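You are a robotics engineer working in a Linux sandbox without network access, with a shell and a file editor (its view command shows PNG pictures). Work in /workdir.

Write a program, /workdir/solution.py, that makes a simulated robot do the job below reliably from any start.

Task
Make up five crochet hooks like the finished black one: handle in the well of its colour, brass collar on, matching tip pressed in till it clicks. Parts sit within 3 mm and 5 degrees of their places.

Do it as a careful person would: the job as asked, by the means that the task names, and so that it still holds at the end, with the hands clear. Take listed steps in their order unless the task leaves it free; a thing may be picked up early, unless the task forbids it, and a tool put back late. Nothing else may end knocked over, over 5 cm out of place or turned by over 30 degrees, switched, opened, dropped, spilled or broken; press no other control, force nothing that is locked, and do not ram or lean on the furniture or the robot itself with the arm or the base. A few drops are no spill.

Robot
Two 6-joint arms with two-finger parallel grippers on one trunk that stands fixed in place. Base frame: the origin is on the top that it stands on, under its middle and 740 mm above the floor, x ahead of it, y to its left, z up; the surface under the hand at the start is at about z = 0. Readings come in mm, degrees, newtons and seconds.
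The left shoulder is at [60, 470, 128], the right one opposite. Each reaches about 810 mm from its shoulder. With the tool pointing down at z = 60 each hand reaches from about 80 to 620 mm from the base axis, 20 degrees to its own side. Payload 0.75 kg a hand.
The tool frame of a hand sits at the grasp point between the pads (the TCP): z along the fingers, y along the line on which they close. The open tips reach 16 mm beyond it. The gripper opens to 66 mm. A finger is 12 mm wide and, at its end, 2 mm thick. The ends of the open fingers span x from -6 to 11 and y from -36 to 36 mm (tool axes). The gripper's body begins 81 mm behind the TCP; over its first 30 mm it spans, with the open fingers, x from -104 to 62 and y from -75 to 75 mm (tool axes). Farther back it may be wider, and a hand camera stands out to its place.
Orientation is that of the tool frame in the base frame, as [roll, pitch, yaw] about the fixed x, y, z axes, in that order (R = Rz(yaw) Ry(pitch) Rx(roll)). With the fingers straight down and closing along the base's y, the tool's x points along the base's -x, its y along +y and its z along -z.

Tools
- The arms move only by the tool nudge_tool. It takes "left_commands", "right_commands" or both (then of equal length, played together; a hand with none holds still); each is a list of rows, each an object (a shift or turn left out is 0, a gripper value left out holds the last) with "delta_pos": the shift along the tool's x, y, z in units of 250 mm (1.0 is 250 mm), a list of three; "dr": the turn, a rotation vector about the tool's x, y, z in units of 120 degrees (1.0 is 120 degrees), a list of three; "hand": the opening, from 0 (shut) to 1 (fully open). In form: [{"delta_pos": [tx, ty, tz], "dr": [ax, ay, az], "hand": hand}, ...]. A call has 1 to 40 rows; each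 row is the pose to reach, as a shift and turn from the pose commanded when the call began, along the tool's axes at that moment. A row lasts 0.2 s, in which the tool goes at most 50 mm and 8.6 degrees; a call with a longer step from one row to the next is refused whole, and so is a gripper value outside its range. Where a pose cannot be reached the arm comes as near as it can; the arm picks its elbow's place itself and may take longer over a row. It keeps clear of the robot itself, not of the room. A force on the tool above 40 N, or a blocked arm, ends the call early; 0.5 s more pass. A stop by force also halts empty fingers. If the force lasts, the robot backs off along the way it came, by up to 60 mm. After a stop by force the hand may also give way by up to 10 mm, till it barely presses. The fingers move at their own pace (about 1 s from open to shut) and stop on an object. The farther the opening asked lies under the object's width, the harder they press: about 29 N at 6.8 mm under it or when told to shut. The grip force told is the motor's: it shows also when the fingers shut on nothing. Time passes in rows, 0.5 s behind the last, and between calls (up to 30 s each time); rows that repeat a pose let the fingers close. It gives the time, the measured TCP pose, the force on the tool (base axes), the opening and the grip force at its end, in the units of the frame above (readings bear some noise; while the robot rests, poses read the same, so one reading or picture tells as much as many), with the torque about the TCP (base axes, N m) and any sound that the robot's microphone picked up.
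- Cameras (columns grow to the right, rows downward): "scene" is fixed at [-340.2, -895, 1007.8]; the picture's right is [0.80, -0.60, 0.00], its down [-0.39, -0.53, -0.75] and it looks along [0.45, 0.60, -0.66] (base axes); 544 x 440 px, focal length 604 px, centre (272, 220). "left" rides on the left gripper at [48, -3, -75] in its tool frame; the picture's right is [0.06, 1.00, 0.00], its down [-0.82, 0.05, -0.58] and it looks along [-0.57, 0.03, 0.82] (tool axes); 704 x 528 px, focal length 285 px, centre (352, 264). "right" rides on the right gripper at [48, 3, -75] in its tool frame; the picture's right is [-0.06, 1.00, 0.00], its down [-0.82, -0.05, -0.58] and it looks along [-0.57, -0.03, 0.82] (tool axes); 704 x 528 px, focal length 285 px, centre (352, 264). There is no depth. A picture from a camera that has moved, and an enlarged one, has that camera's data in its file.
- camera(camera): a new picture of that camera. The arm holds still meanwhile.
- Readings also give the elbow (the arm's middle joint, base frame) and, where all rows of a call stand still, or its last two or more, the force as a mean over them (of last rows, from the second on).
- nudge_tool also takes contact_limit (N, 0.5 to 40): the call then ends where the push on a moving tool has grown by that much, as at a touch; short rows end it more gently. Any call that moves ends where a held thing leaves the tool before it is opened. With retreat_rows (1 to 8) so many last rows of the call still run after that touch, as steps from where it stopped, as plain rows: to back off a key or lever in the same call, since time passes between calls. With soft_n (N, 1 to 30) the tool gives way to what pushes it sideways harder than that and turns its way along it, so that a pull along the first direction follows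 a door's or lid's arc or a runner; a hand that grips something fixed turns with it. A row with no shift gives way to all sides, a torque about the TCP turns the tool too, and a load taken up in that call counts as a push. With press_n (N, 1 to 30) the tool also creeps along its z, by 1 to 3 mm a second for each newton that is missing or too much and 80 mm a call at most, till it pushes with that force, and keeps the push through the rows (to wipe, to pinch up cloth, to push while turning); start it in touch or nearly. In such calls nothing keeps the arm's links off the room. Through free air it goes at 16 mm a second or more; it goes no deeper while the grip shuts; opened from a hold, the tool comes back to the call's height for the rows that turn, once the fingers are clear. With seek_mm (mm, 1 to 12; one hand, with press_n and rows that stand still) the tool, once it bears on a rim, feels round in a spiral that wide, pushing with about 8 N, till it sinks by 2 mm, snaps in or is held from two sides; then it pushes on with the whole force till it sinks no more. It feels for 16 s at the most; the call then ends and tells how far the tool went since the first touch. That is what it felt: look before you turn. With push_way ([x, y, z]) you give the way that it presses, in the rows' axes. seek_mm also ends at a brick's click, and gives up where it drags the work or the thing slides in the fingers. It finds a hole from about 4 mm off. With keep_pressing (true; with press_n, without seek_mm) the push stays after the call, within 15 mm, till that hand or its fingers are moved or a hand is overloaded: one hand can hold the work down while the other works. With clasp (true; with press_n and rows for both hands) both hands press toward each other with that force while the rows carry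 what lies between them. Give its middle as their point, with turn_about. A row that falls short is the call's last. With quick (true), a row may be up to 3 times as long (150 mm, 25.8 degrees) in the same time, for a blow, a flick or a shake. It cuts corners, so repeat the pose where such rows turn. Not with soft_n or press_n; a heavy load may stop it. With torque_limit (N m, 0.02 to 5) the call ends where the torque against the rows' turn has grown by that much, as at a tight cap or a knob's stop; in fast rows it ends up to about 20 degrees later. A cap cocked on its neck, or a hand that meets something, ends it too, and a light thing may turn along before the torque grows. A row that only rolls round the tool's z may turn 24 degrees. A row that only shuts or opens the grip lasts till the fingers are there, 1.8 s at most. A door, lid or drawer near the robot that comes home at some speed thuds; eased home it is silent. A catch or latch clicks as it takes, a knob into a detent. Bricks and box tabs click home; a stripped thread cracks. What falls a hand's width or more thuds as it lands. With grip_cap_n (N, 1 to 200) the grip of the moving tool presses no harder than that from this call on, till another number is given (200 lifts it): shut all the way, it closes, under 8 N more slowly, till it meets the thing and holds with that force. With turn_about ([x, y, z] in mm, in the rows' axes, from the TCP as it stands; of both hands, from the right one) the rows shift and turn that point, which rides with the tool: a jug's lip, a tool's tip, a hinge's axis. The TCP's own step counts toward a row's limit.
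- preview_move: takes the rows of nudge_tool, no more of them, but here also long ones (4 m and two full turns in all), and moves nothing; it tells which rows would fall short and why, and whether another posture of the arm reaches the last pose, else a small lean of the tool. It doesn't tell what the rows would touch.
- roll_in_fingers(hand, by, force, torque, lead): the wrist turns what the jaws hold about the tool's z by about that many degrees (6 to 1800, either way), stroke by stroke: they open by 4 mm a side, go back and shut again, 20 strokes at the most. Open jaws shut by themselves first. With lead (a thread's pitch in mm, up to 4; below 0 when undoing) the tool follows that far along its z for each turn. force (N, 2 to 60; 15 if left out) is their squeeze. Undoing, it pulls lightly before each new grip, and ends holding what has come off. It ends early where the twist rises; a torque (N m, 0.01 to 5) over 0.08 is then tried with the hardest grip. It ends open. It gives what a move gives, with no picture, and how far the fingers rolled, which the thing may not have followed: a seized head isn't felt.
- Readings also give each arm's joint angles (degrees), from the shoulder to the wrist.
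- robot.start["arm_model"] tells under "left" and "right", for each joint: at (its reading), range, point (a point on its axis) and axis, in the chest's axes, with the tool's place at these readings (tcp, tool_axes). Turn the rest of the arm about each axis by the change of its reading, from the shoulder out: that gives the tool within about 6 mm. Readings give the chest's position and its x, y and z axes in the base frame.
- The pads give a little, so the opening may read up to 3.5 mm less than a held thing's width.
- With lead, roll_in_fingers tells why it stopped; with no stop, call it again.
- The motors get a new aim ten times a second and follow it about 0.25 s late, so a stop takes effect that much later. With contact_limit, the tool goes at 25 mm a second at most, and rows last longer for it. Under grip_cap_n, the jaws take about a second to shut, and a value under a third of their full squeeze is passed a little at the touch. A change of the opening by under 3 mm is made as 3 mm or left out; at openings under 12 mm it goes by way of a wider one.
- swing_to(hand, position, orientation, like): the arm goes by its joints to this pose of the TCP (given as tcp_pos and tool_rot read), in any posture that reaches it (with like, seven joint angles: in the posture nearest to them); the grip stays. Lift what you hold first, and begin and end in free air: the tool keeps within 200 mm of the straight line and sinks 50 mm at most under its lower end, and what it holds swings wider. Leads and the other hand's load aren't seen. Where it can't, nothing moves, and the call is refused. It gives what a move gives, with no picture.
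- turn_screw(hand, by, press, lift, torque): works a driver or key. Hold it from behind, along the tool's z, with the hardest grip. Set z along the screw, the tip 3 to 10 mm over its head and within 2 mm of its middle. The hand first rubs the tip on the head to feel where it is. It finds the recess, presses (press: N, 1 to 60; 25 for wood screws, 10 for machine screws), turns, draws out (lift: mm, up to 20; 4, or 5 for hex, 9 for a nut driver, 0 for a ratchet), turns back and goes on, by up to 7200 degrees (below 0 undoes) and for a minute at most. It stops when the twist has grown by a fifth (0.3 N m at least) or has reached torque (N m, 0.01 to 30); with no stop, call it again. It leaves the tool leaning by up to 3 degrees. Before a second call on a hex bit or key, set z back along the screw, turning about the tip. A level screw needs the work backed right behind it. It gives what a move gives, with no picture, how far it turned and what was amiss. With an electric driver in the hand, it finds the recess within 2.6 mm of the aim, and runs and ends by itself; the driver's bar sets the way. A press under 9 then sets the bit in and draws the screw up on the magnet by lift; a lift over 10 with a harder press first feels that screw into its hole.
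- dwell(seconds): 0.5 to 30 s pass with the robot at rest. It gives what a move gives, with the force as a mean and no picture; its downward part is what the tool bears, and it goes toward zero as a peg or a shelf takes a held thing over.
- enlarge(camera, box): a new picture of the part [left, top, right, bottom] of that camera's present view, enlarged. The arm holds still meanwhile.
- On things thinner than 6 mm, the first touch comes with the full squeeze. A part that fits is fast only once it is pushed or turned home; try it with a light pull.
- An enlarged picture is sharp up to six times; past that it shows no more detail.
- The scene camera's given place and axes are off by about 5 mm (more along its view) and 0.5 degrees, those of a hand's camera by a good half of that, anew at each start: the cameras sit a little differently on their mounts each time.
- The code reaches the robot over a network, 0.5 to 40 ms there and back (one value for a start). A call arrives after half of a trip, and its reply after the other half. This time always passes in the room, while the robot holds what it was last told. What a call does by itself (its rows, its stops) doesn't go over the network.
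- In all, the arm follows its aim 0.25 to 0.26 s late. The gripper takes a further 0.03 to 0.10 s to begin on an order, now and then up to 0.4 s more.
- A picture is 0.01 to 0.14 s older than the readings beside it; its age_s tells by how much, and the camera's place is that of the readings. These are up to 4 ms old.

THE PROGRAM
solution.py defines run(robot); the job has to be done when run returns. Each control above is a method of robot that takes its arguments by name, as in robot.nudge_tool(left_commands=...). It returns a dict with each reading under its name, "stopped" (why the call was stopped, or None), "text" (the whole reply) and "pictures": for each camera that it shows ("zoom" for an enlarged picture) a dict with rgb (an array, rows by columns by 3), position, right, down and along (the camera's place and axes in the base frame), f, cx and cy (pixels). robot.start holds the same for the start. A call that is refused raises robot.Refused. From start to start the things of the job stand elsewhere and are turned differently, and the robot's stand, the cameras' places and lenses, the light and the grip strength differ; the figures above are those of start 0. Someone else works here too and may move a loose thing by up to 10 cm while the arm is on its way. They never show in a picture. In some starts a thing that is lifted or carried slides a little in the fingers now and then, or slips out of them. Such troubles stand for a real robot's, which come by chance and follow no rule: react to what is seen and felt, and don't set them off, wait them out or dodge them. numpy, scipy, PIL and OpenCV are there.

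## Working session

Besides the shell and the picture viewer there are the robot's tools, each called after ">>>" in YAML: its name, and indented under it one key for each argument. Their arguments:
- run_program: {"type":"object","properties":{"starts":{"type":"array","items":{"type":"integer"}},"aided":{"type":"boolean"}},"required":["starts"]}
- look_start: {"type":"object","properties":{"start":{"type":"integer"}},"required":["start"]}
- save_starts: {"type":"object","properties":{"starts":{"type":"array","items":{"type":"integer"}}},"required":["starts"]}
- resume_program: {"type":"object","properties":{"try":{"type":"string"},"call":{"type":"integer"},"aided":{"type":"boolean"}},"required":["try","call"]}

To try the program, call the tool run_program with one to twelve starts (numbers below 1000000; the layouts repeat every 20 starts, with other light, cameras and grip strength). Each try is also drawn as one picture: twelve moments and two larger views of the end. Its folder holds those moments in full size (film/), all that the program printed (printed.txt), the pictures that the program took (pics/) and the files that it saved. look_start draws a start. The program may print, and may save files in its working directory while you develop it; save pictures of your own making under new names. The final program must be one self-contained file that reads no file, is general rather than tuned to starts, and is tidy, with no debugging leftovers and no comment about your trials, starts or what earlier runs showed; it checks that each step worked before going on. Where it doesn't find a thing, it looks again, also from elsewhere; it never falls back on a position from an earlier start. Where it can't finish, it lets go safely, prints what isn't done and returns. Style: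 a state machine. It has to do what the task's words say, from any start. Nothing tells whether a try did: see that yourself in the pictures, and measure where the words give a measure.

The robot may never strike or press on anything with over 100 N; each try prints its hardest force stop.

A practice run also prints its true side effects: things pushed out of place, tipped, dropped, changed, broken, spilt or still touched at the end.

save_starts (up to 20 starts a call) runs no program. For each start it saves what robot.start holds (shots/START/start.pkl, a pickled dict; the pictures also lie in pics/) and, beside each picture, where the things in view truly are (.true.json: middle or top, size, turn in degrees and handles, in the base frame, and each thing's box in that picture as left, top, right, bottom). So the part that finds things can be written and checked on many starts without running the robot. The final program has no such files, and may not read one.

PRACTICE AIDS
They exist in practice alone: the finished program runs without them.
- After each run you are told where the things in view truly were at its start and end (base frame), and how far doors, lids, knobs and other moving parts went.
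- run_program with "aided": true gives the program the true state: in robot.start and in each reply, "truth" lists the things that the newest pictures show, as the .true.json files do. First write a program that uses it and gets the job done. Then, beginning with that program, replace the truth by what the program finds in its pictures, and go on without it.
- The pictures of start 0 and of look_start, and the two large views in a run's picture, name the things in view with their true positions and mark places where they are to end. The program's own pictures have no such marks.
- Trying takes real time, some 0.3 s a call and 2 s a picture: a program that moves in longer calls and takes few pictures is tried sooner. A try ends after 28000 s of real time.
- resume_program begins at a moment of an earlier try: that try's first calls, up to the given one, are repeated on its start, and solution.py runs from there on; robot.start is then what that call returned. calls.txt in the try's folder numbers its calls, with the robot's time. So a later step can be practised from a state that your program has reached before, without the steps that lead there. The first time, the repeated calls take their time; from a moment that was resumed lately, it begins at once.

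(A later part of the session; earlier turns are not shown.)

```bash
cd /workdir; cat -n src/50_world.py
```

```text
     1	
     2	# ---------------------------------------------------------------- what the robot knows
     3	
     4	class World:
     5	    """The arms, the fixtures and the parts; looks that update them, and moves among them."""
     6	
     7	    def __init__(self, robot):
     8	        self.robot, self.belief = robot, Belief()
     9	        self.left, self.right = self.arms = [Arm(robot, side, self.belief) for side in ("left", "right")]
    10	        self.stand = Stand(self.belief)
    11	        self.rack = Fixture("handle board", (190, 170, BOARD_TOP), self.belief)
    12	        self.tray = Fixture("tip board", (240, 190, BOARD_TOP), self.belief)
    13	        self.fixtures = [self.stand, self.rack, self.tray]
    14	        self.handles = {colour: Part("handle", colour) for colour in COLOURS}
    15	        self.tips = {colour: Part("tip", colour) for colour in COLOURS}
    16	        self.collars = [Part("collar", "brass") for _ in COLOURS]
    17	        self.sample = [Part("handle", "black"), Part("tip", "black")]
    18	        seat = self.stand.wells["black"] - WELL_DEPTH * UP
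    19	        for part in self.sample:
    20	            part.holder, part.local = self.stand, pose(p=seat + SEATS[part.kind] * UP)
    21	        self.blanks = []  # places where something only looked like a part
    22	
    23	    def parts(self):
    24	        """The parts whose places are known."""
    25	        every = [*self.handles.values(), *self.collars, *self.tips.values(), *self.sample]
    26	        return [part for part in every if part.local is not None and getattr(part.holder, "found", True)]
    27	
    28	    def floor(self, points):
    29	        """The height of what is under the points: a fixture or the table."""
    30	        return sum(fixture.top * fixture.covers(points) for fixture in self.fixtures if fixture.found)
    31	
    32	    def face_tips(self):
    33	        """Tips that stand as delivered have their notches along their board, by the side they are on."""
    34	        tips = [tip for tip in self.tips.values() if tip.holder is self.tray]
    35	        side = sum(tip.local[1, 3] for tip in tips)
    36	        for tip in tips:
    37	            tip.local, tip.facing_known = pose(spin(2, 0 if side > 0 else np.pi), tip.local[:3, 3]), True
    38	
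    39	    # ------------------------------------------------------------ looking
    40	
    41	    def snap(self, arm):
    42	        picture = self.robot.camera(camera=arm.side)["pictures"][arm.side]
    43	        arm.read(camera_pose(picture) @ inverse(arm.read_mount))
    44	        return Shot(picture, arm.place() @ arm.mount, arm.mount, arm.opening)
    45	
    46	    def zoom(self, arm, shot, points):
    47	        """A picture of the points, enlarged to twice the size, from where the shot was taken."""
    48	        half, pixels = shot.size // 4, shot.pixel(np.array(points))
    49	        centre = np.clip((pixels.min(0) + pixels.max(0)) / 2, half, shot.size - half).astype(int)
    50	        box = [*(centre - half).tolist(), *(centre + half).tolist()]
    51	        picture = self.robot.enlarge(camera=arm.side, box=box)["pictures"]["zoom"]
    52	        return Shot(picture, shot.T, arm.mount, arm.opening)
    53	
    54	    def visible(self, shot, edges, but=None):
    55	        """The edges (or points) that nothing hides, and that have nothing of their colour behind them."""
    56	        edges = edges[shot.sees(edges[:, :3])]
    57	        for part in self.parts():
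    58	            if part is not but and len(edges):
    59	                alike = but is not None and but.kind == "tip" and part.colour == but.colour
    60	                edges = edges[part.gap(part.place(), shot.eye, edges[:, :3], np.inf if alike else 1.0) > 0.7]
    61	        return edges
    62	
    63	    def landmarks(self, shot, fixture, T):
    64	        """A fixture's edges that are seen from near and steeply enough to be measured."""
    65	        edges = fixture.edges(T, shot.eye)
    66	        rays = shot.eye - edges[:, :3]
    67	        return self.visible(shot, edges[norm(rays) ** 2 < 650 * rays[:, 2]])
    68	
    69	    def align(self, arm, shot, fixture, guess, loose, wide):
    70	        """Fit the belief to a fixture's edges, starting from a guess of the fixture's place.
    71	
    72	        Returns the share of the edges that fit, how surprising the fit is, and the new belief.
    73	        """
    74	        prior, cover, slots = self.belief.mean.copy(), self.belief.cover.copy(), fixture.slots
    75	        mean = prior.copy()
    76	        mean[slots] = guess
    77	        if loose:
    78	            prior[slots] = guess
    79	        cover[slots, slots] += np.square([60, 60, 0.4] if loose else [0.15, 0.15, 0.001])
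    80	        information = np.linalg.inv(cover)
    81	        for reach in (26, 16) * wide + (10, 7, 4, 2, 2):
    82	            tool, T = arm.place(mean), fixture.place(mean)
    83	            shot.T = tool @ arm.mount
    84	            edges = self.landmarks(shot, fixture, T)
    85	            if len(edges) < (16 if loose else 10):
    86	                return 0.0, 0.0, None
    87	            offset, seen, gain = shot.match(edges, reach)
    88	            H = -rigid_gain(edges[:, :3], gain, tool[:3, 3]) @ arm.sensitivity(mean)
    89	            H[:, slots] = rigid_gain(edges[:, :3], gain, T[:3, 3])[:, [0, 1, 5]]
    90	            step, total = robust_step(H[seen], offset[seen], information, prior - mean, reach)
    91	            mean += step
    92	        share = np.mean(seen & (np.abs(offset - H @ step) < 0.9))
    93	        if not fixture.found:
    94	            share *= min(1.0, len(edges) / (0.7 * len(fixture.edges(T, shot.eye))))
    95	        if fixture is self.stand and loose:
    96	            dots = [(self.visible(shot, carry(T, [fixture.dots[colour]])), colour) for colour in COLOURS]
    97	            wrong = [not shot.shows(dot, colour, 0.05)[0] for dot, colour in dots if len(dot)]
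    98	            share *= sum(wrong) <= 0.3 * len(wrong)
    99	        return share, (mean - prior) @ information @ (mean - prior), (mean, np.linalg.inv(total))
   100	
   101	    def guesses(self, shot, fixture, centre, half):
   102	        """The best places (x, y, yaw) for a fixture in a rectangle of the table."""
   103	        def best(centre, shifts, yaws, gap, stride):
   104	            for yaw in yaws:
   105	                edges = fixture.edges(pose(spin(2, yaw), [*centre, 0]), shot.eye)[::stride]
   106	                score = shot.sweep(edges, shifts, gap)
   107	                yield score.max(), np.r_[centre + shifts[score.argmax(), :2], yaw]
   108	
   109	        turn = 360 if fixture is self.stand else 180
   110	        rough = sorted(best(centre, grid(*half, 8), np.arange(0, turn, 5) * DEG, 8, 2), key=lambda r: -r[0])
   111	        fine = [max(best(g[:2], grid(15, 15, 2.5), g[2] + np.arange(-4, 5, 2) * DEG, 4, 1), key=lambda r: r[0])
   112	                for _, g in rough[:4]]
   113	        return [g for _, g in sorted(fine, key=lambda r: -r[0])]
   114	
   115	    def fix(self, arm, shot, fixture, search=None):
   116	        """Update the belief from a fixture in a shot; `search` is a rectangle to find it in."""
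   117	        known = self.belief.mean[fixture.slots]
   118	        period = 2 * np.pi if fixture is self.stand else np.pi
   119	        done = False
   120	        shot.T = arm.place() @ arm.mount
   121	        for guess in [known] if search is None else self.guesses(shot, fixture, *search)[:2]:
   122	            guess[2] -= period * np.round((guess[2] - known[2]) / period)
   123	            for loose, wide in ((False, False), (False, True), (True, False))[0 if fixture.found else 2:]:
   124	                share, surprise, belief = self.align(arm, shot, fixture, guess, loose, wide)
   125	                done = share > (0.85 if not fixture.found else 0.7 if loose else 0.6) and surprise < 35
   126	                self.note('fix', arm.side, fixture.name, loose, wide, share, surprise, guess)
   127	                if done:
   128	                    self.belief.mean, self.belief.cover = belief
   129	                    fixture.found, fixture.astray = True, False
   130	                    break
   131	            if done:
   132	                break
   133	        shot.T = arm.place() @ arm.mount
   134	        return done
   135	
   136	    def note(self, *a):
   137	        pass
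   138	
   139	    def look(self, arm):
   140	        """Take a picture and measure the fixtures in it. One that does not fit is marked as astray."""
   141	        shot = self.snap(arm)
   142	        counts = [(len(self.landmarks(shot, f, f.place())), f) for f in self.fixtures if f.found]
   143	        for rank, (count, fixture) in enumerate(sorted(counts, key=lambda c: -c[0])):
   144	            if count >= (20 if rank else 11) and not self.fix(arm, shot, fixture) and count >= 20:
   145	                fixture.astray = fixture.relocations < 4
   146	        return shot
   147	
   148	    def outline(self, shot, part, T):
   149	        """The edges of a part at pose T that can be seen."""
   150	        edges = part.edges(T, shot.eye)
   151	        return self.visible(shot, edges[edges[:, 2] > self.floor(edges[:, :3]) - 0.3], but=part)
   152	
   153	    def fit(self, shot, part, T, frame, spread, reaches, model=None):
   154	        """Fit a part's pose to a shot, from T, with a prior spread of twists in a frame.
   155	
   156	        Returns the pose, the share of the visible edges that fit, and their number (-1 if it is hidden).
   157	        """
   158	        change, fitted = np.zeros(6), T
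   159	        information = np.diag(1 / np.square(spread))
   160	        for reach in reaches:
   161	            edges = model(fitted, shot.eye) if model else self.outline(shot, part, fitted)
   162	            if len(edges) < 8:
   163	                return T, 0.0, -1
   164	            offset, seen, gain = shot.match(edges, reach, shiny=part.kind == "collar" and T[2, 3] < 45)
   165	            H = rigid_gain(edges[:, :3], gain, carry(frame, change[:3])) @ np.kron(np.eye(2), frame[:3, :3])
   166	            step, _ = robust_step(H[seen], offset[seen], information, -change, reach)
   167	            change = change + step
   168	            fitted = frame @ twist(change) @ inverse(frame) @ T
   169	        good = seen & (np.abs(offset - H @ step) < 0.5 * reach)
   170	        self.note('fit', shot, part, edges, offset, good, change)
   171	        return fitted, good.mean(), good.sum()
   172	
   173	    def coloured(self, shot, part, T):
   174	        points = self.visible(shot, part.skin(T, shot.eye), but=part)
   175	        return len(points) > 0 and shot.shows(points, part.colour, 0.12 if part.kind == "collar" else 0.22).mean() > 0.55
   176	
   177	    def resting(self, part, fixture, lying):
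   178	        """The poses that a loose part can have on a fixture or on the table (None), over the origin."""
   179	        top = fixture.top if fixture else 0.0
   180	        sunk = {("handle", self.rack): [13], ("handle", self.stand): [WELL_DEPTH], ("tip", self.tray): [STEM]}
   181	        depths = sunk.get((part.kind, fixture), []) + [0] * (lying or part.kind == "collar")
   182	        slopes, turns = ((0,), 180) if part.kind == "collar" else ((0, 10, -10, 21, -21, 33, -33, 47), 360)
   183	        leans = itertools.product(depths[:-1] * (lying and fixture is not self.stand), (9, 18, 27), TURNS[::2])
   184	        return ([pose(p=(top - depth) * UP) for depth in depths]
   185	                + [pose(spin(2, turn) @ spin(1, lean * DEG), top * UP) @ pose(p=-depth * UP) for depth, lean, turn in leans]
   186	                + [pose(spin(2, turn * DEG), top * UP) @ part.on_side(slope * DEG)
   187	                   for turn in range(0, turns * lying, 10) for slope in slopes])
   188	
   189	    def free(self, part, points):
   190	        """For each of the points, whether the part could be there, or something else explains the place."""
   191	        taken = [other.middle() for other in self.parts()
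   192	                 if other.holder not in self.arms and part.colour in (other.colour, "brass")]
   193	        if self.stand.found and part.kind == "collar":
   194	            taken += list(carry(self.stand.place(), [*self.stand.dots.values(), *self.stand.wells.values()]))
   195	        near = [norm(points[:, None, :2] - np.reshape(places, (-1, 3))[:, :2]) < 13 for places in (taken, self.blanks)]
   196	        return ~near[0].any(1) & (near[1].sum(1) < 2)
   197	
   198	    def fit_resting(self, shot, part, T, shift, reaches):
   199	        """Fit the pose of a part that stands, lies or leans on something; it may be off by about `shift`."""
   200	        pivot, flat = carry(T, part.length / 2 * UP), part.on_side()
   201	        if T[2, 2] > (0.8 if part.kind == "collar" else PLUMB):
   202	            T = pose(aligning(T[:3, 2], UP) @ T[:3, :3], T[:3, 3])
   203	            pivot, spread = T[:3, 3], [shift, shift, 0.4, 0.012, 0.012, 0.001]
   204	        elif T[2, 2] > 0.8:
   205	            pivot, spread = T[:3, 3], [shift, shift, 0.8, 0.06, 0.06, 0.001]
   206	        elif abs(T[2, 2] - flat[2, 2]) < 0.11:
   207	            T = pose(spin(2, bearing(T[:3, 2])), [*pivot[:2], self.floor(pivot)]) @ flat
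   208	            pivot, spread = carry(T, part.length / 2 * UP), [shift, shift, 0.4, 0.012, 0.012, 0.04 * shift]
   209	        else:
   210	            return self.fit(shot, part, T, pose(p=pivot), [shift] * 3 + [0.03 * shift] * 3, reaches)
   211	        fitted, share, count = self.fit(shot, part, T, pose(p=pivot), spread, reaches)
   212	        return shifted(fitted, (pivot - carry(fitted @ inverse(T), pivot)) * UP), share, count
   213	
   214	    def candidates(self, shot, part, centre, half, on):
   215	        """Poses in a square in which a part might be: score, pose and the fixture that it is on."""
   216	        cell = grid(24, 24, 1.5)
   217	        for tile, fixture in itertools.product(grid(half + 24, half + 24, 48) + [*centre[:2], 0],
   218	                                               [on] if on else [None, *self.fixtures]):
   219	            top = fixture.top if fixture else 0.0
   220	            points = tile + cell + (top + 8) * UP
   221	            room = fixture.covers(points) if fixture else self.floor(points) == 0
   222	            if not room.any() or not shot.sees(points[::40]).any():
   223	                continue
   224	            room &= self.free(part, points)
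   225	            tinted = shot.shows(points, part.colour, 0.12 if part.kind == "collar" else 0.22) & room
   226	            for there in self.resting(part, fixture, bool(not on and tinted.any())):
   227	                edges = part.edges(shifted(there, tile), shot.eye)
   228	                edges = edges[edges[:, 2] > top - 0.3]
   229	                shifts = cell[room if there[2, 2] > 0.8 else tinted]
   230	                score = shot.sweep(edges, shifts, 1.5) / len(edges) if len(shifts) else np.zeros(1)
   231	                if score.max() > 0.08 and self.coloured(shot, part, shifted(there, tile + shifts[score.argmax()])):
   232	                    yield score.max(), shifted(there, tile + shifts[score.argmax()]), fixture
   233	
   234	    def hunt(self, shots, part, centre, half, on=None):
   235	        """Look for a part in a square, in any pose or only standing on one fixture.
   236	
   237	        What the first shot suggests must fit in all of them. Notes the place and returns True if it is found.
   238	        """
   239	        results = []
   240	        for score, T, fixture in sorted(self.candidates(shots[0], part, centre, half, on), key=lambda c: -c[0])[:30]:
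   241	            merit, places = score + 0.25 * (T[2, 3] < self.floor(T[:3, 3]) - 5), []
   242	            for shot in shots:
   243	                T, share, count = self.fit_resting(shot, part, T, 3.0, (8, 5, 3, 3))
   244	                merit += share if share > 0.6 and count >= 12 else -np.inf
   245	                places.append(carry(T, part.length / 2 * UP))
   246	            if merit > 0 and self.free(part, places[-1][None])[0]:
   247	                results.append((merit - 0.02 * norm(places[-1] - places[0]), T, fixture))
   248	        if results:
   249	            part.put(*max(results, key=lambda r: r[0])[1:])
   250	            self.note('found', part, part.middle(), part.place()[:3, 2], [round(float(r[0]), 2) for r in results])
   251	        return bool(results)
   252	
   253	    def refit(self, shot, part, shift, around=0, least=0.48):
   254	        """Measure a resting part anew, if need be `around` its place. False if it is seen not to be there."""
   255	        reaches, there = (16, 10, 6, 4, 3) if shot.focal > 400 else (8, 5, 3, 2, 2), part.place()
   256	        T, share, count = self.fit_resting(shot, part, there, shift, reaches)
   257	        if share < 0.7 and count >= 0 and around:
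   258	            shifts = grid(around, around, 1.5)
   259	            there = shifted(there, shifts[shot.sweep(self.outline(shot, part, there), shifts, 1.5).argmax()])
   260	            second = self.fit_resting(shot, part, there, shift, reaches)
   261	            if second[1] > max(share, 0.62):
   262	                T, share, count = second
   263	        if share > least:
   264	            part.put(T, part.holder)
   265	        return share > least or count < 0
   266	
   267	    def refit_held(self, shot, part, pads):
   268	        """Measure how a part sits between the pads, where it may have slid or tilted."""
   269	        T = part.place()
   270	        spread = np.array([2, 0.5, 2, 0.01, {"handle": 0.08, "collar": 0.03, "tip": 0.04}[part.kind], 0.01])
   271	        best, slides = 0.5, (0, 5, -5, 10) + (-10, 15, 20, 25) * (part.kind != "collar")
   272	        for tilt, slide in itertools.product((0, 10, -10, 20, -20, 30, -30), slides):
   273	            start = pads @ pose(spin(1, tilt * DEG)) @ inverse(pads) @ T @ pose(p=-slide * UP)
   274	            fitted, share, count = self.fit(shot, part, start, pads, spread, (20, 12, 7, 4, 3))
   275	            merit = share * min(count / 14, 1) - 0.002 * (abs(tilt) + abs(slide))
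   276	            if merit > best:
   277	                best = merit
   278	                part.put(fitted, part.holder)
   279	            if best > 0.8:
   280	                break
   281	
   282	    def find_notch(self, shot, tip):
   283	        """Measure which way the notch of a tip faces, from the sharp steps along its outline."""
   284	        T, radius = tip.place(), tip.width / 2
   285	        eye, turns = bearing(carry(inverse(T), shot.eye)), np.arange(-180, 180, 1.5) * DEG
   286	        across = unit(np.gradient(NOTCH * [radius, 1], axis=0)[:, ::-1] * [1, -1]) / [radius, 1]
   287	        tones = []
   288	        for gap in (-0.6, -0.2, 0.2, 0.6):
   289	            half = NOTCH + gap * across
   290	            angle, height = np.r_[half, half * [-1, 1]].T[..., None, None]
   291	            angle, height = angle + turns[:, None], height + np.linspace(-1.5, 1.5, 7)
   292	            points = np.stack(np.broadcast_arrays(radius * np.cos(angle), radius * np.sin(angle), height), -1)
   293	            tones.append(np.log(sample(shot.rgb, shot.pixel(carry(T, points))) + 12))
   294	        steps = norm(np.diff(tones, axis=0))
   295	        sharp = np.nan_to_num(2.5 * steps[1] - 1.25 * (steps[0] + steps[2])).clip(0, 1)
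   296	        score = (sharp * np.clip(4 * np.cos(angle - eye) - 1, 0, 1)).sum(0).max(1)
   297	        turn = turns[score.argmax()]
   298	        rival = score[np.cos(turns - turn) < np.cos(12 * DEG)].max()
   299	        self.note('notch', tip, turn / DEG, score.max(), rival, eye / DEG)
   300	        clear = score.max() > max(5.0, 1.3 * rival)
   301	        if not clear and not tip.facing_known:
   302	            tip.local = tip.local @ pose(spin(2, eye + np.pi))  # it is likely on the far side
   303	            return
   304	        fits = []
   305	        for start, bonus in ((turn, 0.0),) if clear else ((turn, 0.0), (0.0, 0.05)):
   306	            rough, spread = T @ pose(spin(2, start)), [0.3, 0.3, 0.7, 1e-4, 1e-4, 6 * DEG]
   307	            fine, share, _ = self.fit(shot, tip, rough, rough, spread, (8, 5, 3, 2, 2), tip.notch_edges)
   308	            fits.append((share + bonus, bearing(fine[:3, 0] @ T[:3, :3])))
   309	        share, turn = max(fits)
   310	        if clear or share > 0.7 and abs(turn) > 5 * DEG:
   311	            tip.local, tip.facing_known = tip.local @ pose(spin(2, turn)), True
   312	
   313	    # ------------------------------------------------------------ moving
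   314	
   315	    def clearance(self, arm, postures, opening, held=None, but=(), other_arm=True):
   316	        """The least distance from the arm to anything else, for each posture."""
   317	        centres, radii = arm.balls(postures, opening, held)
   318	        other = self.arms[arm is self.left]
   319	        others, sizes = other.balls(other.q[None], other.opening)
   320	        balls = [np.c_[others[0], sizes]] * other_arm + [[(0, 0, z, 52) for z in range(0, 600, 40)]]
   321	        balls += [part.balls(part.place()) for part in self.parts() if part.holder is not arm and part not in but]
   322	        balls = np.vstack(balls)
   323	        flat = centres.reshape(-1, 3)
   324	        squares = (flat ** 2).sum(1)[:, None] - 2 * flat @ balls[:, :3].T + (balls[:, :3] ** 2).sum(1)
   325	        gap = np.minimum((np.sqrt(np.abs(squares)) - balls[:, 3]).min(1), flat[:, 2])
   326	        for fixture in self.fixtures:
   327	            if fixture.found:
   328	                outside = np.abs(carry(inverse(fixture.place()), flat)) - fixture.size * [0.5, 0.5, 1]
   329	                gap = np.minimum(gap, norm(np.maximum(outside, 0)))
   330	        return (gap.reshape(len(postures), -1) - radii).min(1)
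   331	
   332	    def travel(self, arm, T, opening=None):
   333	        """Take the hand to T on a way that keeps clear of everything."""
   334	        arm.sync()
   335	        chain, start, goal = arm.chain, arm.q, arm.reach(T)
   336	        held = arm.held and arm.held.balls(arm.held.local)
   337	        width = max(arm.opening, opening or 0)
   338	
   339	        def raised(q, height, inward=0.0):
   340	            there = shifted(chain.forward(q), height * UP - inward * spin(2, q[0])[:, 0])
   341	            return np.clip(chain.solve(there), np.minimum(chain.LOW, q), np.maximum(chain.HIGH, q))
   342	
   343	        ends = [chain.forward(q) for q in (start, goal)]
   344	        room = self.clearance(arm, np.array([start, goal]), width, held)
   345	
   346	        def cost(a, b):
   347	            length = norm(chain.forward(a)[:3, 3] - chain.forward(b)[:3, 3]) + 60 * np.abs(a - b).max()
   348	            if length < 1:
   349	                return 0.0, np.inf
   350	            postures = np.linspace(a, b, int(length / 12) + 2)
   351	            tcp = chain.links(postures)[4]
   352	            need = np.min([r + 0.3 * norm(tcp - end[:3, 3]) for r, end in zip(room, ends)], 0).clip(max=28)
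   353	            gap = self.clearance(arm, postures, width, held)
   354	            return length + 40 + 60 * np.maximum(need - gap, 0).max() + 2000 * (gap.min() < min(3, *room) - 1), gap.min()
   355	
   356	        lifts = (0, 30, 65, 105, 150)
   357	        ups, downs = ([raised(q, h) if h else q for h in lifts] for q in (start, goal))
   358	        up_costs, down_costs = [cost(start, q)[0] for q in ups], [cost(q, goal)[0] for q in downs]
   359	        best, way = np.inf, None
   360	        for detour in (None, (40, 0), (40, 110), (0, -90), (110, 110)):
   361	            for i, j in sorted(np.ndindex(5, 5), key=lambda p: up_costs[p[0]] + down_costs[p[1]]):
   362	                middle = [ups[i], downs[j]]
   363	                if detour:
   364	                    middle.insert(1, raised((ups[i] + downs[j]) / 2, *detour))
   365	                total = up_costs[i] + down_costs[j]
   366	                if total + norm(chain.forward(ups[i])[:3, 3] - chain.forward(downs[j])[:3, 3]) < best:
   367	                    total += sum(cost(a, b)[0] for a, b in zip(middle, middle[1:]))
   368	                    if total < best:
   369	                        best, way = total, middle + [goal]
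   370	            if best < 1800:
   371	                break
   372	        self.note('travel', arm.side, best, room)
   373	        if best > 3000:
   374	            raise Trouble("no clear way")
   375	        if not arm.follow(way, opening=opening):
   376	            raise Trouble("the arm was stopped on its way")
   377	
```

```bash
cd /workdir; cat src/10_geometry.py src/20_arm.py
```

```text
"""Make up five crochet hooks: handle into its well, collar on, tip pressed home.

The hand cameras measure everything against edge models of the stand, the two boards and the
parts. The same pictures keep a calibration of each arm up to date. Lengths are in mm, angles in
radians unless a name or a comment says degrees.
"""
import itertools

import cv2
import numpy as np
from scipy.spatial import ConvexHull

UP = np.array([0.0, 0.0, 1.0])
DEG = np.pi / 180
TURNS = np.arange(0, 360, 15) * DEG
PLUMB = np.cos(3 * DEG)  # the z of an axis that counts as vertical


class Trouble(Exception):
    """A step did not work out; the state machine decides how to go on."""


# ---------------------------------------------------------------- geometry

def norm(v):
    return np.linalg.norm(v, axis=-1)


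def unit(v):
    v = np.asarray(v, float)
    return v / np.maximum(norm(v), 1e-9)[..., None]


def rotation(vector):
    return cv2.Rodrigues(np.array(vector, float))[0]


def rotation_vector(R):
    return cv2.Rodrigues(np.ascontiguousarray(R, float))[0].ravel()


def spin(axis, angle):
    """Rotation matrices about the x, y or z axis (0, 1, 2), for one angle or many."""
    R = np.zeros(np.shape(angle) + (3, 3))
    i, j = (axis + 1) % 3, (axis + 2) % 3
    R[..., axis, axis] = 1
    R[..., i, i] = R[..., j, j] = np.cos(angle)
    R[..., j, i] = np.sin(angle)
    R[..., i, j] = -np.sin(angle)
    return R


def pose(R=np.eye(3), p=(0, 0, 0)):
    T = np.eye(4)
    T[:3, :3], T[:3, 3] = R, p
    return T


def inverse(T):
    return pose(T[:3, :3].T, -T[:3, :3].T @ T[:3, 3])


def twist(x):
    return pose(rotation(x[3:]), x[:3])


def shifted(T, by):
    return pose(T[:3, :3], T[:3, 3] + by)


def carry(T, points):
    return np.asarray(points, float) @ T[:3, :3].T + T[:3, 3]


def pointing(heading, lean=0.0):
    """The tool's axes with the fingers down, leaning forward along the heading."""
    return spin(2, heading) @ spin(1, np.pi - lean)


def bearing(v):
    return np.arctan2(v[1], v[0])


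def angle_between(a, b):
    return np.arccos(np.clip(unit(a) @ unit(b), -1, 1))


def aligning(a, b):
    """The smallest rotation that takes direction a to direction b."""
    return rotation(unit(np.cross(a, b) + [1e-12, 0, 0]) * angle_between(a, b))


def grid(half_x, half_y, step):
    """Level shifts that cover a rectangle."""
    xs, ys = (np.arange(-int(h / step), int(h / step) + 1) * step for h in (half_x, half_y))
    return np.stack(np.meshgrid(xs, ys, [0.0]), -1).reshape(-1, 3)


# ---------------------------------------------------------------- the arms

class Chain:
    """Kinematics of one arm: waist, shoulder, elbow, forearm roll, wrist pitch, tool roll."""

    LOW = np.array([-165, -70, 20, -150, 12, -168]) * DEG
    HIGH = np.array([165, 76, 155, 150, 120, 168]) * DEG
    STOPS = np.array([[-173, -88, 9, -170, 4, -173], [173, 80, 164, 170, 125, 173]]) * DEG

    def __init__(self, start, side):
        model = start["arm_model"][side]
        points = np.array([model["point"][i] for i in (1, 3, 5)] + [model["tcp"]])
        self.shoulder = points[0] + start["chest position"]
        self.upper, self.fore, self.hand = norm(np.diff(points, axis=0))

    def links(self, q):
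        """Forearm axes, tool axes, elbow, wrist and TCP, for one posture or many."""
        waist = spin(2, q[..., 0])
        forearm = waist @ spin(1, q[..., 1] + q[..., 2]) @ spin(2, q[..., 3])
        tool = forearm @ spin(1, q[..., 4]) @ spin(2, q[..., 5])
        elbow = self.shoulder + self.upper * (waist @ spin(1, q[..., 1]))[..., 2]
        wrist = elbow + self.fore * forearm[..., 2]
        return forearm, tool, elbow, wrist, wrist + self.hand * tool[..., 2]

    def forward(self, q):
        _, tool, _, _, tcp = self.links(q)
        return pose(tool, tcp)

    def solve(self, T):
        d = T[:3, 3] - self.hand * T[:3, 2] - self.shoulder
        cosine = (d @ d - self.upper ** 2 - self.fore ** 2) / (2 * self.upper * self.fore)
        elbow = np.arccos(np.clip(cosine, -1, 1))
        shoulder = np.arctan2(norm(d[:2]), d[2]) - np.arctan2(
            self.fore * np.sin(elbow), self.upper + self.fore * np.cos(elbow))
        R = (spin(2, bearing(d)) @ spin(1, shoulder + elbow)).T @ T[:3, :3]
        return np.array([bearing(d), shoulder, elbow, np.arctan2(R[1, 2], R[0, 2]),
                         np.arccos(np.clip(R[2, 2], -1, 1)), np.arctan2(R[2, 1], -R[2, 0])])

    def slack(self, q):
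        """How far the posture is inside the joints' working range."""
        return min((q - self.LOW).min(), (self.HIGH - q).min())

    def jacobian(self, q):
        """The TCP's twist per joint, and each joint's share of the arm's weight."""
        forearm, tool, elbow, wrist, tcp = self.links(q)
        level = spin(2, q[0])[:, 1]
        axes = np.array([UP, level, level, forearm[:, 2], forearm[:, 1], tool[:, 2]])
        pivots = np.array([self.shoulder, self.shoulder, elbow, wrist, wrist, wrist])
        masses = ((0.8, (self.shoulder + elbow) / 2, 2), (0.7, (elbow + wrist) / 2, 3),
                  (0.8, (wrist + tcp) / 2 - 10 * tool[:, 0], 5))
        load = sum(mass * (np.cross(UP, centre - pivots) * axes).sum(1) * (np.arange(6) < joints)
                   for mass, centre, joints in masses) / 100
        return np.vstack([np.cross(axes, tcp - pivots).T, axes.T]), load


class Friction:
    """Learns how far each joint comes to rest from its command, by the way it last moved."""

    def __init__(self):
        self.value = np.c_[np.array([0, -0.33, 0.26, 0, 0.13, 0]) * DEG, np.ones(6)]
        self.cover = np.tile(np.diag([(0.2 * DEG) ** 2, 0.15 ** 2]), (6, 1, 1))

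    @staticmethod
    def terms(load, way):
        half = np.array([0.11, 0.14 * abs(load[1]), 0.31, 0.08, 0.16, 0.12]) * DEG
        return np.stack([np.ones(6), half * (np.array([0, 1.7, 0, 0, 0, 0]) - way)], 1)

    def lag(self, load, way):
        return (self.terms(load, way) * self.value).sum(1)

    def learn(self, load, way, lag, pushed):
        for j, h in enumerate(self.terms(load, way)):
            if pushed[j]:
                self.cover[j] += np.diag([(0.08 * DEG) ** 2, 0.02 ** 2])
                gain = self.cover[j] @ h / (h @ self.cover[j] @ h + (0.13 * DEG) ** 2)
                self.value[j] += gain * (lag[j] - h @ self.value[j])
                self.value[j, 1] = np.clip(self.value[j, 1], 0.5, 1.8)
                self.cover[j] -= np.outer(gain, h @ self.cover[j])


class Belief:
    """Mean and covariance of the arms' calibration and of the fixtures' places."""

    def __init__(self):
        self.mean, self.cover = np.zeros(0), np.zeros((0, 0))

    def add(self, spread):
        slots = len(self.mean) + np.arange(len(spread))
        self.mean = np.r_[self.mean, np.zeros(len(spread))]
        self.cover = np.pad(self.cover, (0, len(spread)))
        self.loosen(slots, spread)
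        return slots

    def loosen(self, slots, spread):
        self.cover[slots, slots] += np.square(spread)

    def fade(self, slots, keep, spread):
        self.mean[slots] *= keep
        self.cover[slots] *= keep
        self.cover[:, slots] *= keep
        self.loosen(slots, np.sqrt(1 - keep ** 2) * spread)


class Arm:
    """One arm: its readings, where its fingers truly are, and moves that allow for friction."""

    FULL_OPENING = 66.0
    LOCAL_ERROR = np.array([0.9, 0.9, 0.9, 0.005, 0.005, 0.005])
    STIFFNESS = np.array([100, 280, 227, 78, 40, 10]) * 1000.0  # of the joints, N mm per radian
    SCATTER = np.array([0.1, 0.1, 0.15, 0.14, 0.16, 0.2]) * DEG  # of a joint that sticks and slips
    TOLERANCE = np.array([0.5, 0.5, 1.3, 0.8 * DEG, 0.8 * DEG, 2.5 * DEG])

    def __init__(self, robot, side, belief):
        self.robot, self.side, self.belief = robot, side, belief
        self.chain, self.friction = Chain(robot.start, side), Friction()
        self.offsets = belief.add([0.03] * 6)
        self.sags = belief.add([1e-5, 0.002, 0.004, 0.007, 0.004, 1e-5])
        self.tool = belief.add([1.0, 1.0, 1.0, 0.006, 0.006, 0.006])
        self.local = belief.add(self.LOCAL_ERROR)
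        self.q = self.held = None
        self.heard = []
        self.take(robot.start)
        self.aim = self.chain.forward(self.q)
        self.way, self.tension, self.synced = np.zeros(6), np.zeros(6), False
        self.read_mount = inverse(self.aim) @ camera_pose(robot.start["pictures"][side])
        self.mount = self.read_mount

    def take(self, reply):
        roll, pitch, yaw = np.array(reply[self.side + "_tool_rot"]) * DEG
        self.reply = reply
        self.opening = float(reply[self.side + "_grip_width"])
        self.read(pose(spin(2, yaw) @ spin(1, pitch) @ spin(0, roll), reply[self.side + "_tcp_pos"]))

    def read(self, T):
        q = self.chain.solve(T)
        if self.q is not None:
            way = norm(self.chain.forward(self.q)[:3, 3] - T[:3, 3]) + 150 * norm(q - self.q)
            self.belief.fade(self.local, np.exp(-way / 250), self.LOCAL_ERROR)
        self.q = q

    def bend(self, q, mean):
        return mean[self.offsets] + mean[self.sags] * self.chain.jacobian(q)[1]

    def place(self, mean=None):
        """Where the fingers truly are."""
        mean = self.belief.mean if mean is None else mean
        return (self.chain.forward(self.q + self.bend(self.q, mean))
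                @ twist(mean[self.tool] + mean[self.local]))

    def sensitivity(self, mean):
        """The fingers' twist, in base axes, per value of the belief."""
        jacobian, load = self.chain.jacobian(self.q + self.bend(self.q, mean))
        H = np.zeros((6, len(mean)))
        H[:, self.offsets], H[:, self.sags] = jacobian, jacobian * load
        H[:, self.tool] = H[:, self.local] = np.kron(np.eye(2), self.place(mean)[:3, :3])
        return H

    def posture(self, T):
        """The joint readings at which the fingers truly are at T."""
        mean = self.belief.mean
        q = self.chain.solve(T @ inverse(twist(mean[self.tool] + mean[self.local])))
        return q - self.bend(q - mean[self.offsets], mean)

    def reach(self, T):
        """The posture for T. Where the joints' stops forbid it, the hand leans outward."""
        across = unit(np.cross(T[:3, 3] - self.chain.shoulder, UP))
        for lean in np.arange(0, 45, 1.5) * DEG:
            q = self.posture(pose(rotation(across * lean) @ T[:3, :3], T[:3, 3]))
            allowed = np.clip(q, *self.chain.STOPS)
            if np.abs(allowed - q)[:5].max() < 0.2 * DEG:
                return allowed
        raise Trouble("out of reach")

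    def send(self, aims, opening=None, **options):
        """Play tool poses as rows. Returns False if the call ended early."""
        for first in range(0, len(aims), 20):
            rows = []
            for T in aims[first:first + 20]:
                step = inverse(self.aim) @ T
                rows.append({"delta_pos": (step[:3, 3] / 250).tolist(),
                             "dr": (rotation_vector(step[:3, :3]) / (120 * DEG)).tolist()})
                if opening is not None:
                    rows[-1]["hand"] = opening / self.FULL_OPENING
            self.take(self.robot.nudge_tool(**{self.side + "_commands": rows}, **options))
            self.aim = T
            self.heard += [line for line in self.reply["text"].splitlines() if line.startswith("heard")]
            if self.reply["stopped"] or "out of reach" in self.reply["text"]:
                self.lose_aim()
                return False
        return True

    def lose_aim(self):
        """After a stop the robot commands the measured pose; the next sync makes that exact."""
        self.aim, self.tension, self.synced = self.chain.forward(self.q), np.zeros(6), False

    def sync(self):
        """In free air, command the present aim in absolute terms, so that it is known exactly."""
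        if not self.synced:
            R = self.aim[:3, :3]
            angles = np.array([np.arctan2(R[2, 1], R[2, 2]), -np.arcsin(R[2, 0]), np.arctan2(R[1, 0], R[0, 0])])
            try:
                self.take(self.robot.swing_to(hand=self.side, position=self.aim[:3, 3].tolist(),
                                              orientation=(angles / DEG).tolist(),
                                              like=list(self.reply[self.side + "_joint angles"])))
                self.synced = not self.reply["stopped"]
            except self.robot.Refused:
                pass

    def follow(self, postures, pace=32.0, opening=None, learn=True, tension=0.0):
        """Go through postures (as read), at most `pace` mm a row, taking up the joints' play.

        `tension` is how far the last command lies beyond the last posture, to press on something.
        """
        aims, q, command = [], self.q, self.chain.solve(self.aim)
        for goal in postures:
            pushed = np.abs(goal - q) > 0.03 * DEG
            self.way = np.where(pushed, np.sign(goal - q), self.way)
            for point, speed, extra in ((q, 40.0, self.tension), (goal, pace, tension)):
                load = self.chain.jacobian(point)[1]
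                wanted = np.where(pushed, point - self.friction.lag(load, self.way), command - self.tension) + extra
                aims += self.between(command, wanted, speed, point is goal)
                command, self.tension = wanted, extra + np.zeros(6)
            q = goal
        aims += [self.chain.forward(command)] * (2 + (not aims))
        done = self.send(aims, opening)
        if done and learn:
            self.friction.learn(load, self.way, self.q - command, pushed)
        return done

    def between(self, a, b, pace, eased):
        """Rows from one commanded posture to the next; long stretches start and end gently."""
        _, tool, _, _, tcp = self.chain.links(np.linspace(a, b, 9))
        turns = [norm(rotation_vector(R.T @ S)) for R, S in zip(tool, tool[1:])]
        rows = 8 * max(norm(np.diff(tcp, axis=0)).max() / pace, max(turns) / (7 * DEG))
        if rows < 0.005:
            return []
        speeds = np.ones(int(np.ceil(rows)))
        if eased and rows > 1.5:
            speeds = np.r_[0.3, 0.6, speeds[1:], 0.6, 0.3]
        return [self.chain.forward(a + (b - a) * s) for s in np.cumsum(speeds) / speeds.sum()]

    def slide(self, T, pace=10.0, **options):
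        """Move the fingers to T along a straight line."""
        here = self.place()
        turn = rotation_vector(T[:3, :3] @ here[:3, :3].T)
        shift = T[:3, 3] - here[:3, 3]
        count = int(norm(shift) / 15) + 1
        return self.follow([self.reach(pose(rotation(turn * s) @ here[:3, :3], here[:3, 3] + shift * s))
                            for s in np.arange(1, count + 1) / count], pace, **options)

    def rise(self, by):
        return self.slide(shifted(self.place(), by * UP), learn=False)

    def levers(self, point):
        """The twist per joint of a point that is given in the tool frame."""
        jacobian = self.chain.jacobian(self.q + self.bend(self.q, self.belief.mean))[0]
        jacobian[:3] += np.cross(jacobian[3:].T, self.place()[:3, :3] @ point).T
        return jacobian

    def firmness(self):
        """Newtons per mm with which the hand presses down on what stops it."""
        return self.STIFFNESS[1] / self.levers(np.zeros(3))[2, 1] ** 2

    def inch(self, T, point, push=None, joints=(1, 1, 1, 1, 1, 1)):
        """One fine move that brings a point of the tool toward its place in T.

        Every joint that moves adds its scatter, the more if it turns back, so few are used.
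        With `push` it is a step down onto something, pressing by so many N more than the step does.
        """
        here, levers, sinking = self.place(), self.levers(point), push is not None
        error = np.r_[carry(T, point) - carry(here, point), rotation_vector(T[:3, :3] @ here[:3, :3].T)]
        sizes = norm((levers / self.TOLERANCE[:, None]).T)
        tolerance = self.TOLERANCE * [1, 1, 0.3 if sinking else 1, 1, 1, 1]
        A, b = levers / tolerance[:, None], error / tolerance

        def option(used):
            B = A * used
            change = np.linalg.solve(B.T @ B + np.diag((0.05 * sizes) ** 2), B.T @ b)
            scatter = self.SCATTER * np.where(change * self.way > 0, 1, [1.2, 3, 1.5, 1.2, 1.2, 1])
            risk = sizes * np.hypot(scatter * used, 0.05 * change)
            return norm(A @ change - b) ** 2 + risk @ risk, change

        options = [option(np.array(used)) for used in itertools.product(*(range(1 + j) for j in joints))][1:]
        tension = 0.0
        if sinking:
            options = [(cost, change) for cost, change in options if change[1] > 0.04 * DEG] or options
            tension = -np.maximum(push - np.array([4, 0, 4, 4, 4, 4]), 0) * levers[2] / self.STIFFNESS
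        change = min(options, key=lambda o: o[0])[1]
        return self.follow([np.clip(self.q + change, *self.chain.STOPS)], 6.0, learn=not sinking, tension=tension)

    def settle(self, T, point, within, rounds=4):
        """Come down to T, and correct until a point of the tool is within so many mm sideways."""
        for _ in range(rounds):
            error = carry(self.place(), point) - carry(T, point)
            if norm(error[:2]) < within and -4 < error[2] < within + 0.8:
                return
            far = norm(error) > 14 or norm(rotation_vector(T[:3, :3].T @ self.place()[:3, :3])) > 8 * DEG
            if not (self.slide(shifted(T, UP)) if far else self.inch(T, point)):
                raise Trouble("the arm was stopped")

    def relax(self):
        """Take all force out of the joints, so that the hand stays put when it lets go."""
        self.way, self.tension = np.zeros(6), np.zeros(6)
        command = self.q - self.friction.lag(self.chain.jacobian(self.q)[1], self.way)
        self.send(self.between(self.chain.solve(self.aim), command, 20.0, False) + [self.chain.forward(command)])

    def grip(self, opening):
        self.send([self.aim] * 4, opening)

    def balls(self, q, opening, held=None):
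        """Spheres (centres per posture, radii) around the hand, what it holds, and the arm."""
        hand = [(0, y, -95, 22) for y in (-58, -35, -12, 12, 35, 58)]
        hand += [(44, 0, -90, 21), (-48, 0, -115, 25), (-90, 0, -118, 29), (0, 0, -135, 40),
                 (0, 0, -180, 40)]
        for x, out, z, radius in ((3, 1.5, 11, 5), (2, 3.5, 1, 8), (1, 7, -14, 12), (-9, 13, -36, 13),
                                  (6, 13, -36, 13), (-14, 15, -57, 15), (14, 15, -57, 15)):
            hand += [(x, side * (opening / 2 + out), z, radius) for side in (-1, 1)]
        hand = np.array(hand + ([] if held is None else list(held)), float)
        _, tool, elbow, wrist, tcp = self.chain.links(q + self.bend(q[0], self.belief.mean))
        along = np.linspace(0, 1, 6)[:, None]
        centres = [tcp[:, None] + hand[:, :3] @ tool.transpose(0, 2, 1),
                   elbow[:, None] + along * (wrist - elbow)[:, None],
                   self.chain.shoulder + along * (elbow - self.chain.shoulder)[:, None]]
        return np.concatenate(centres, 1), np.r_[hand[:, 3], [42] * 6, [55] * 6]
```

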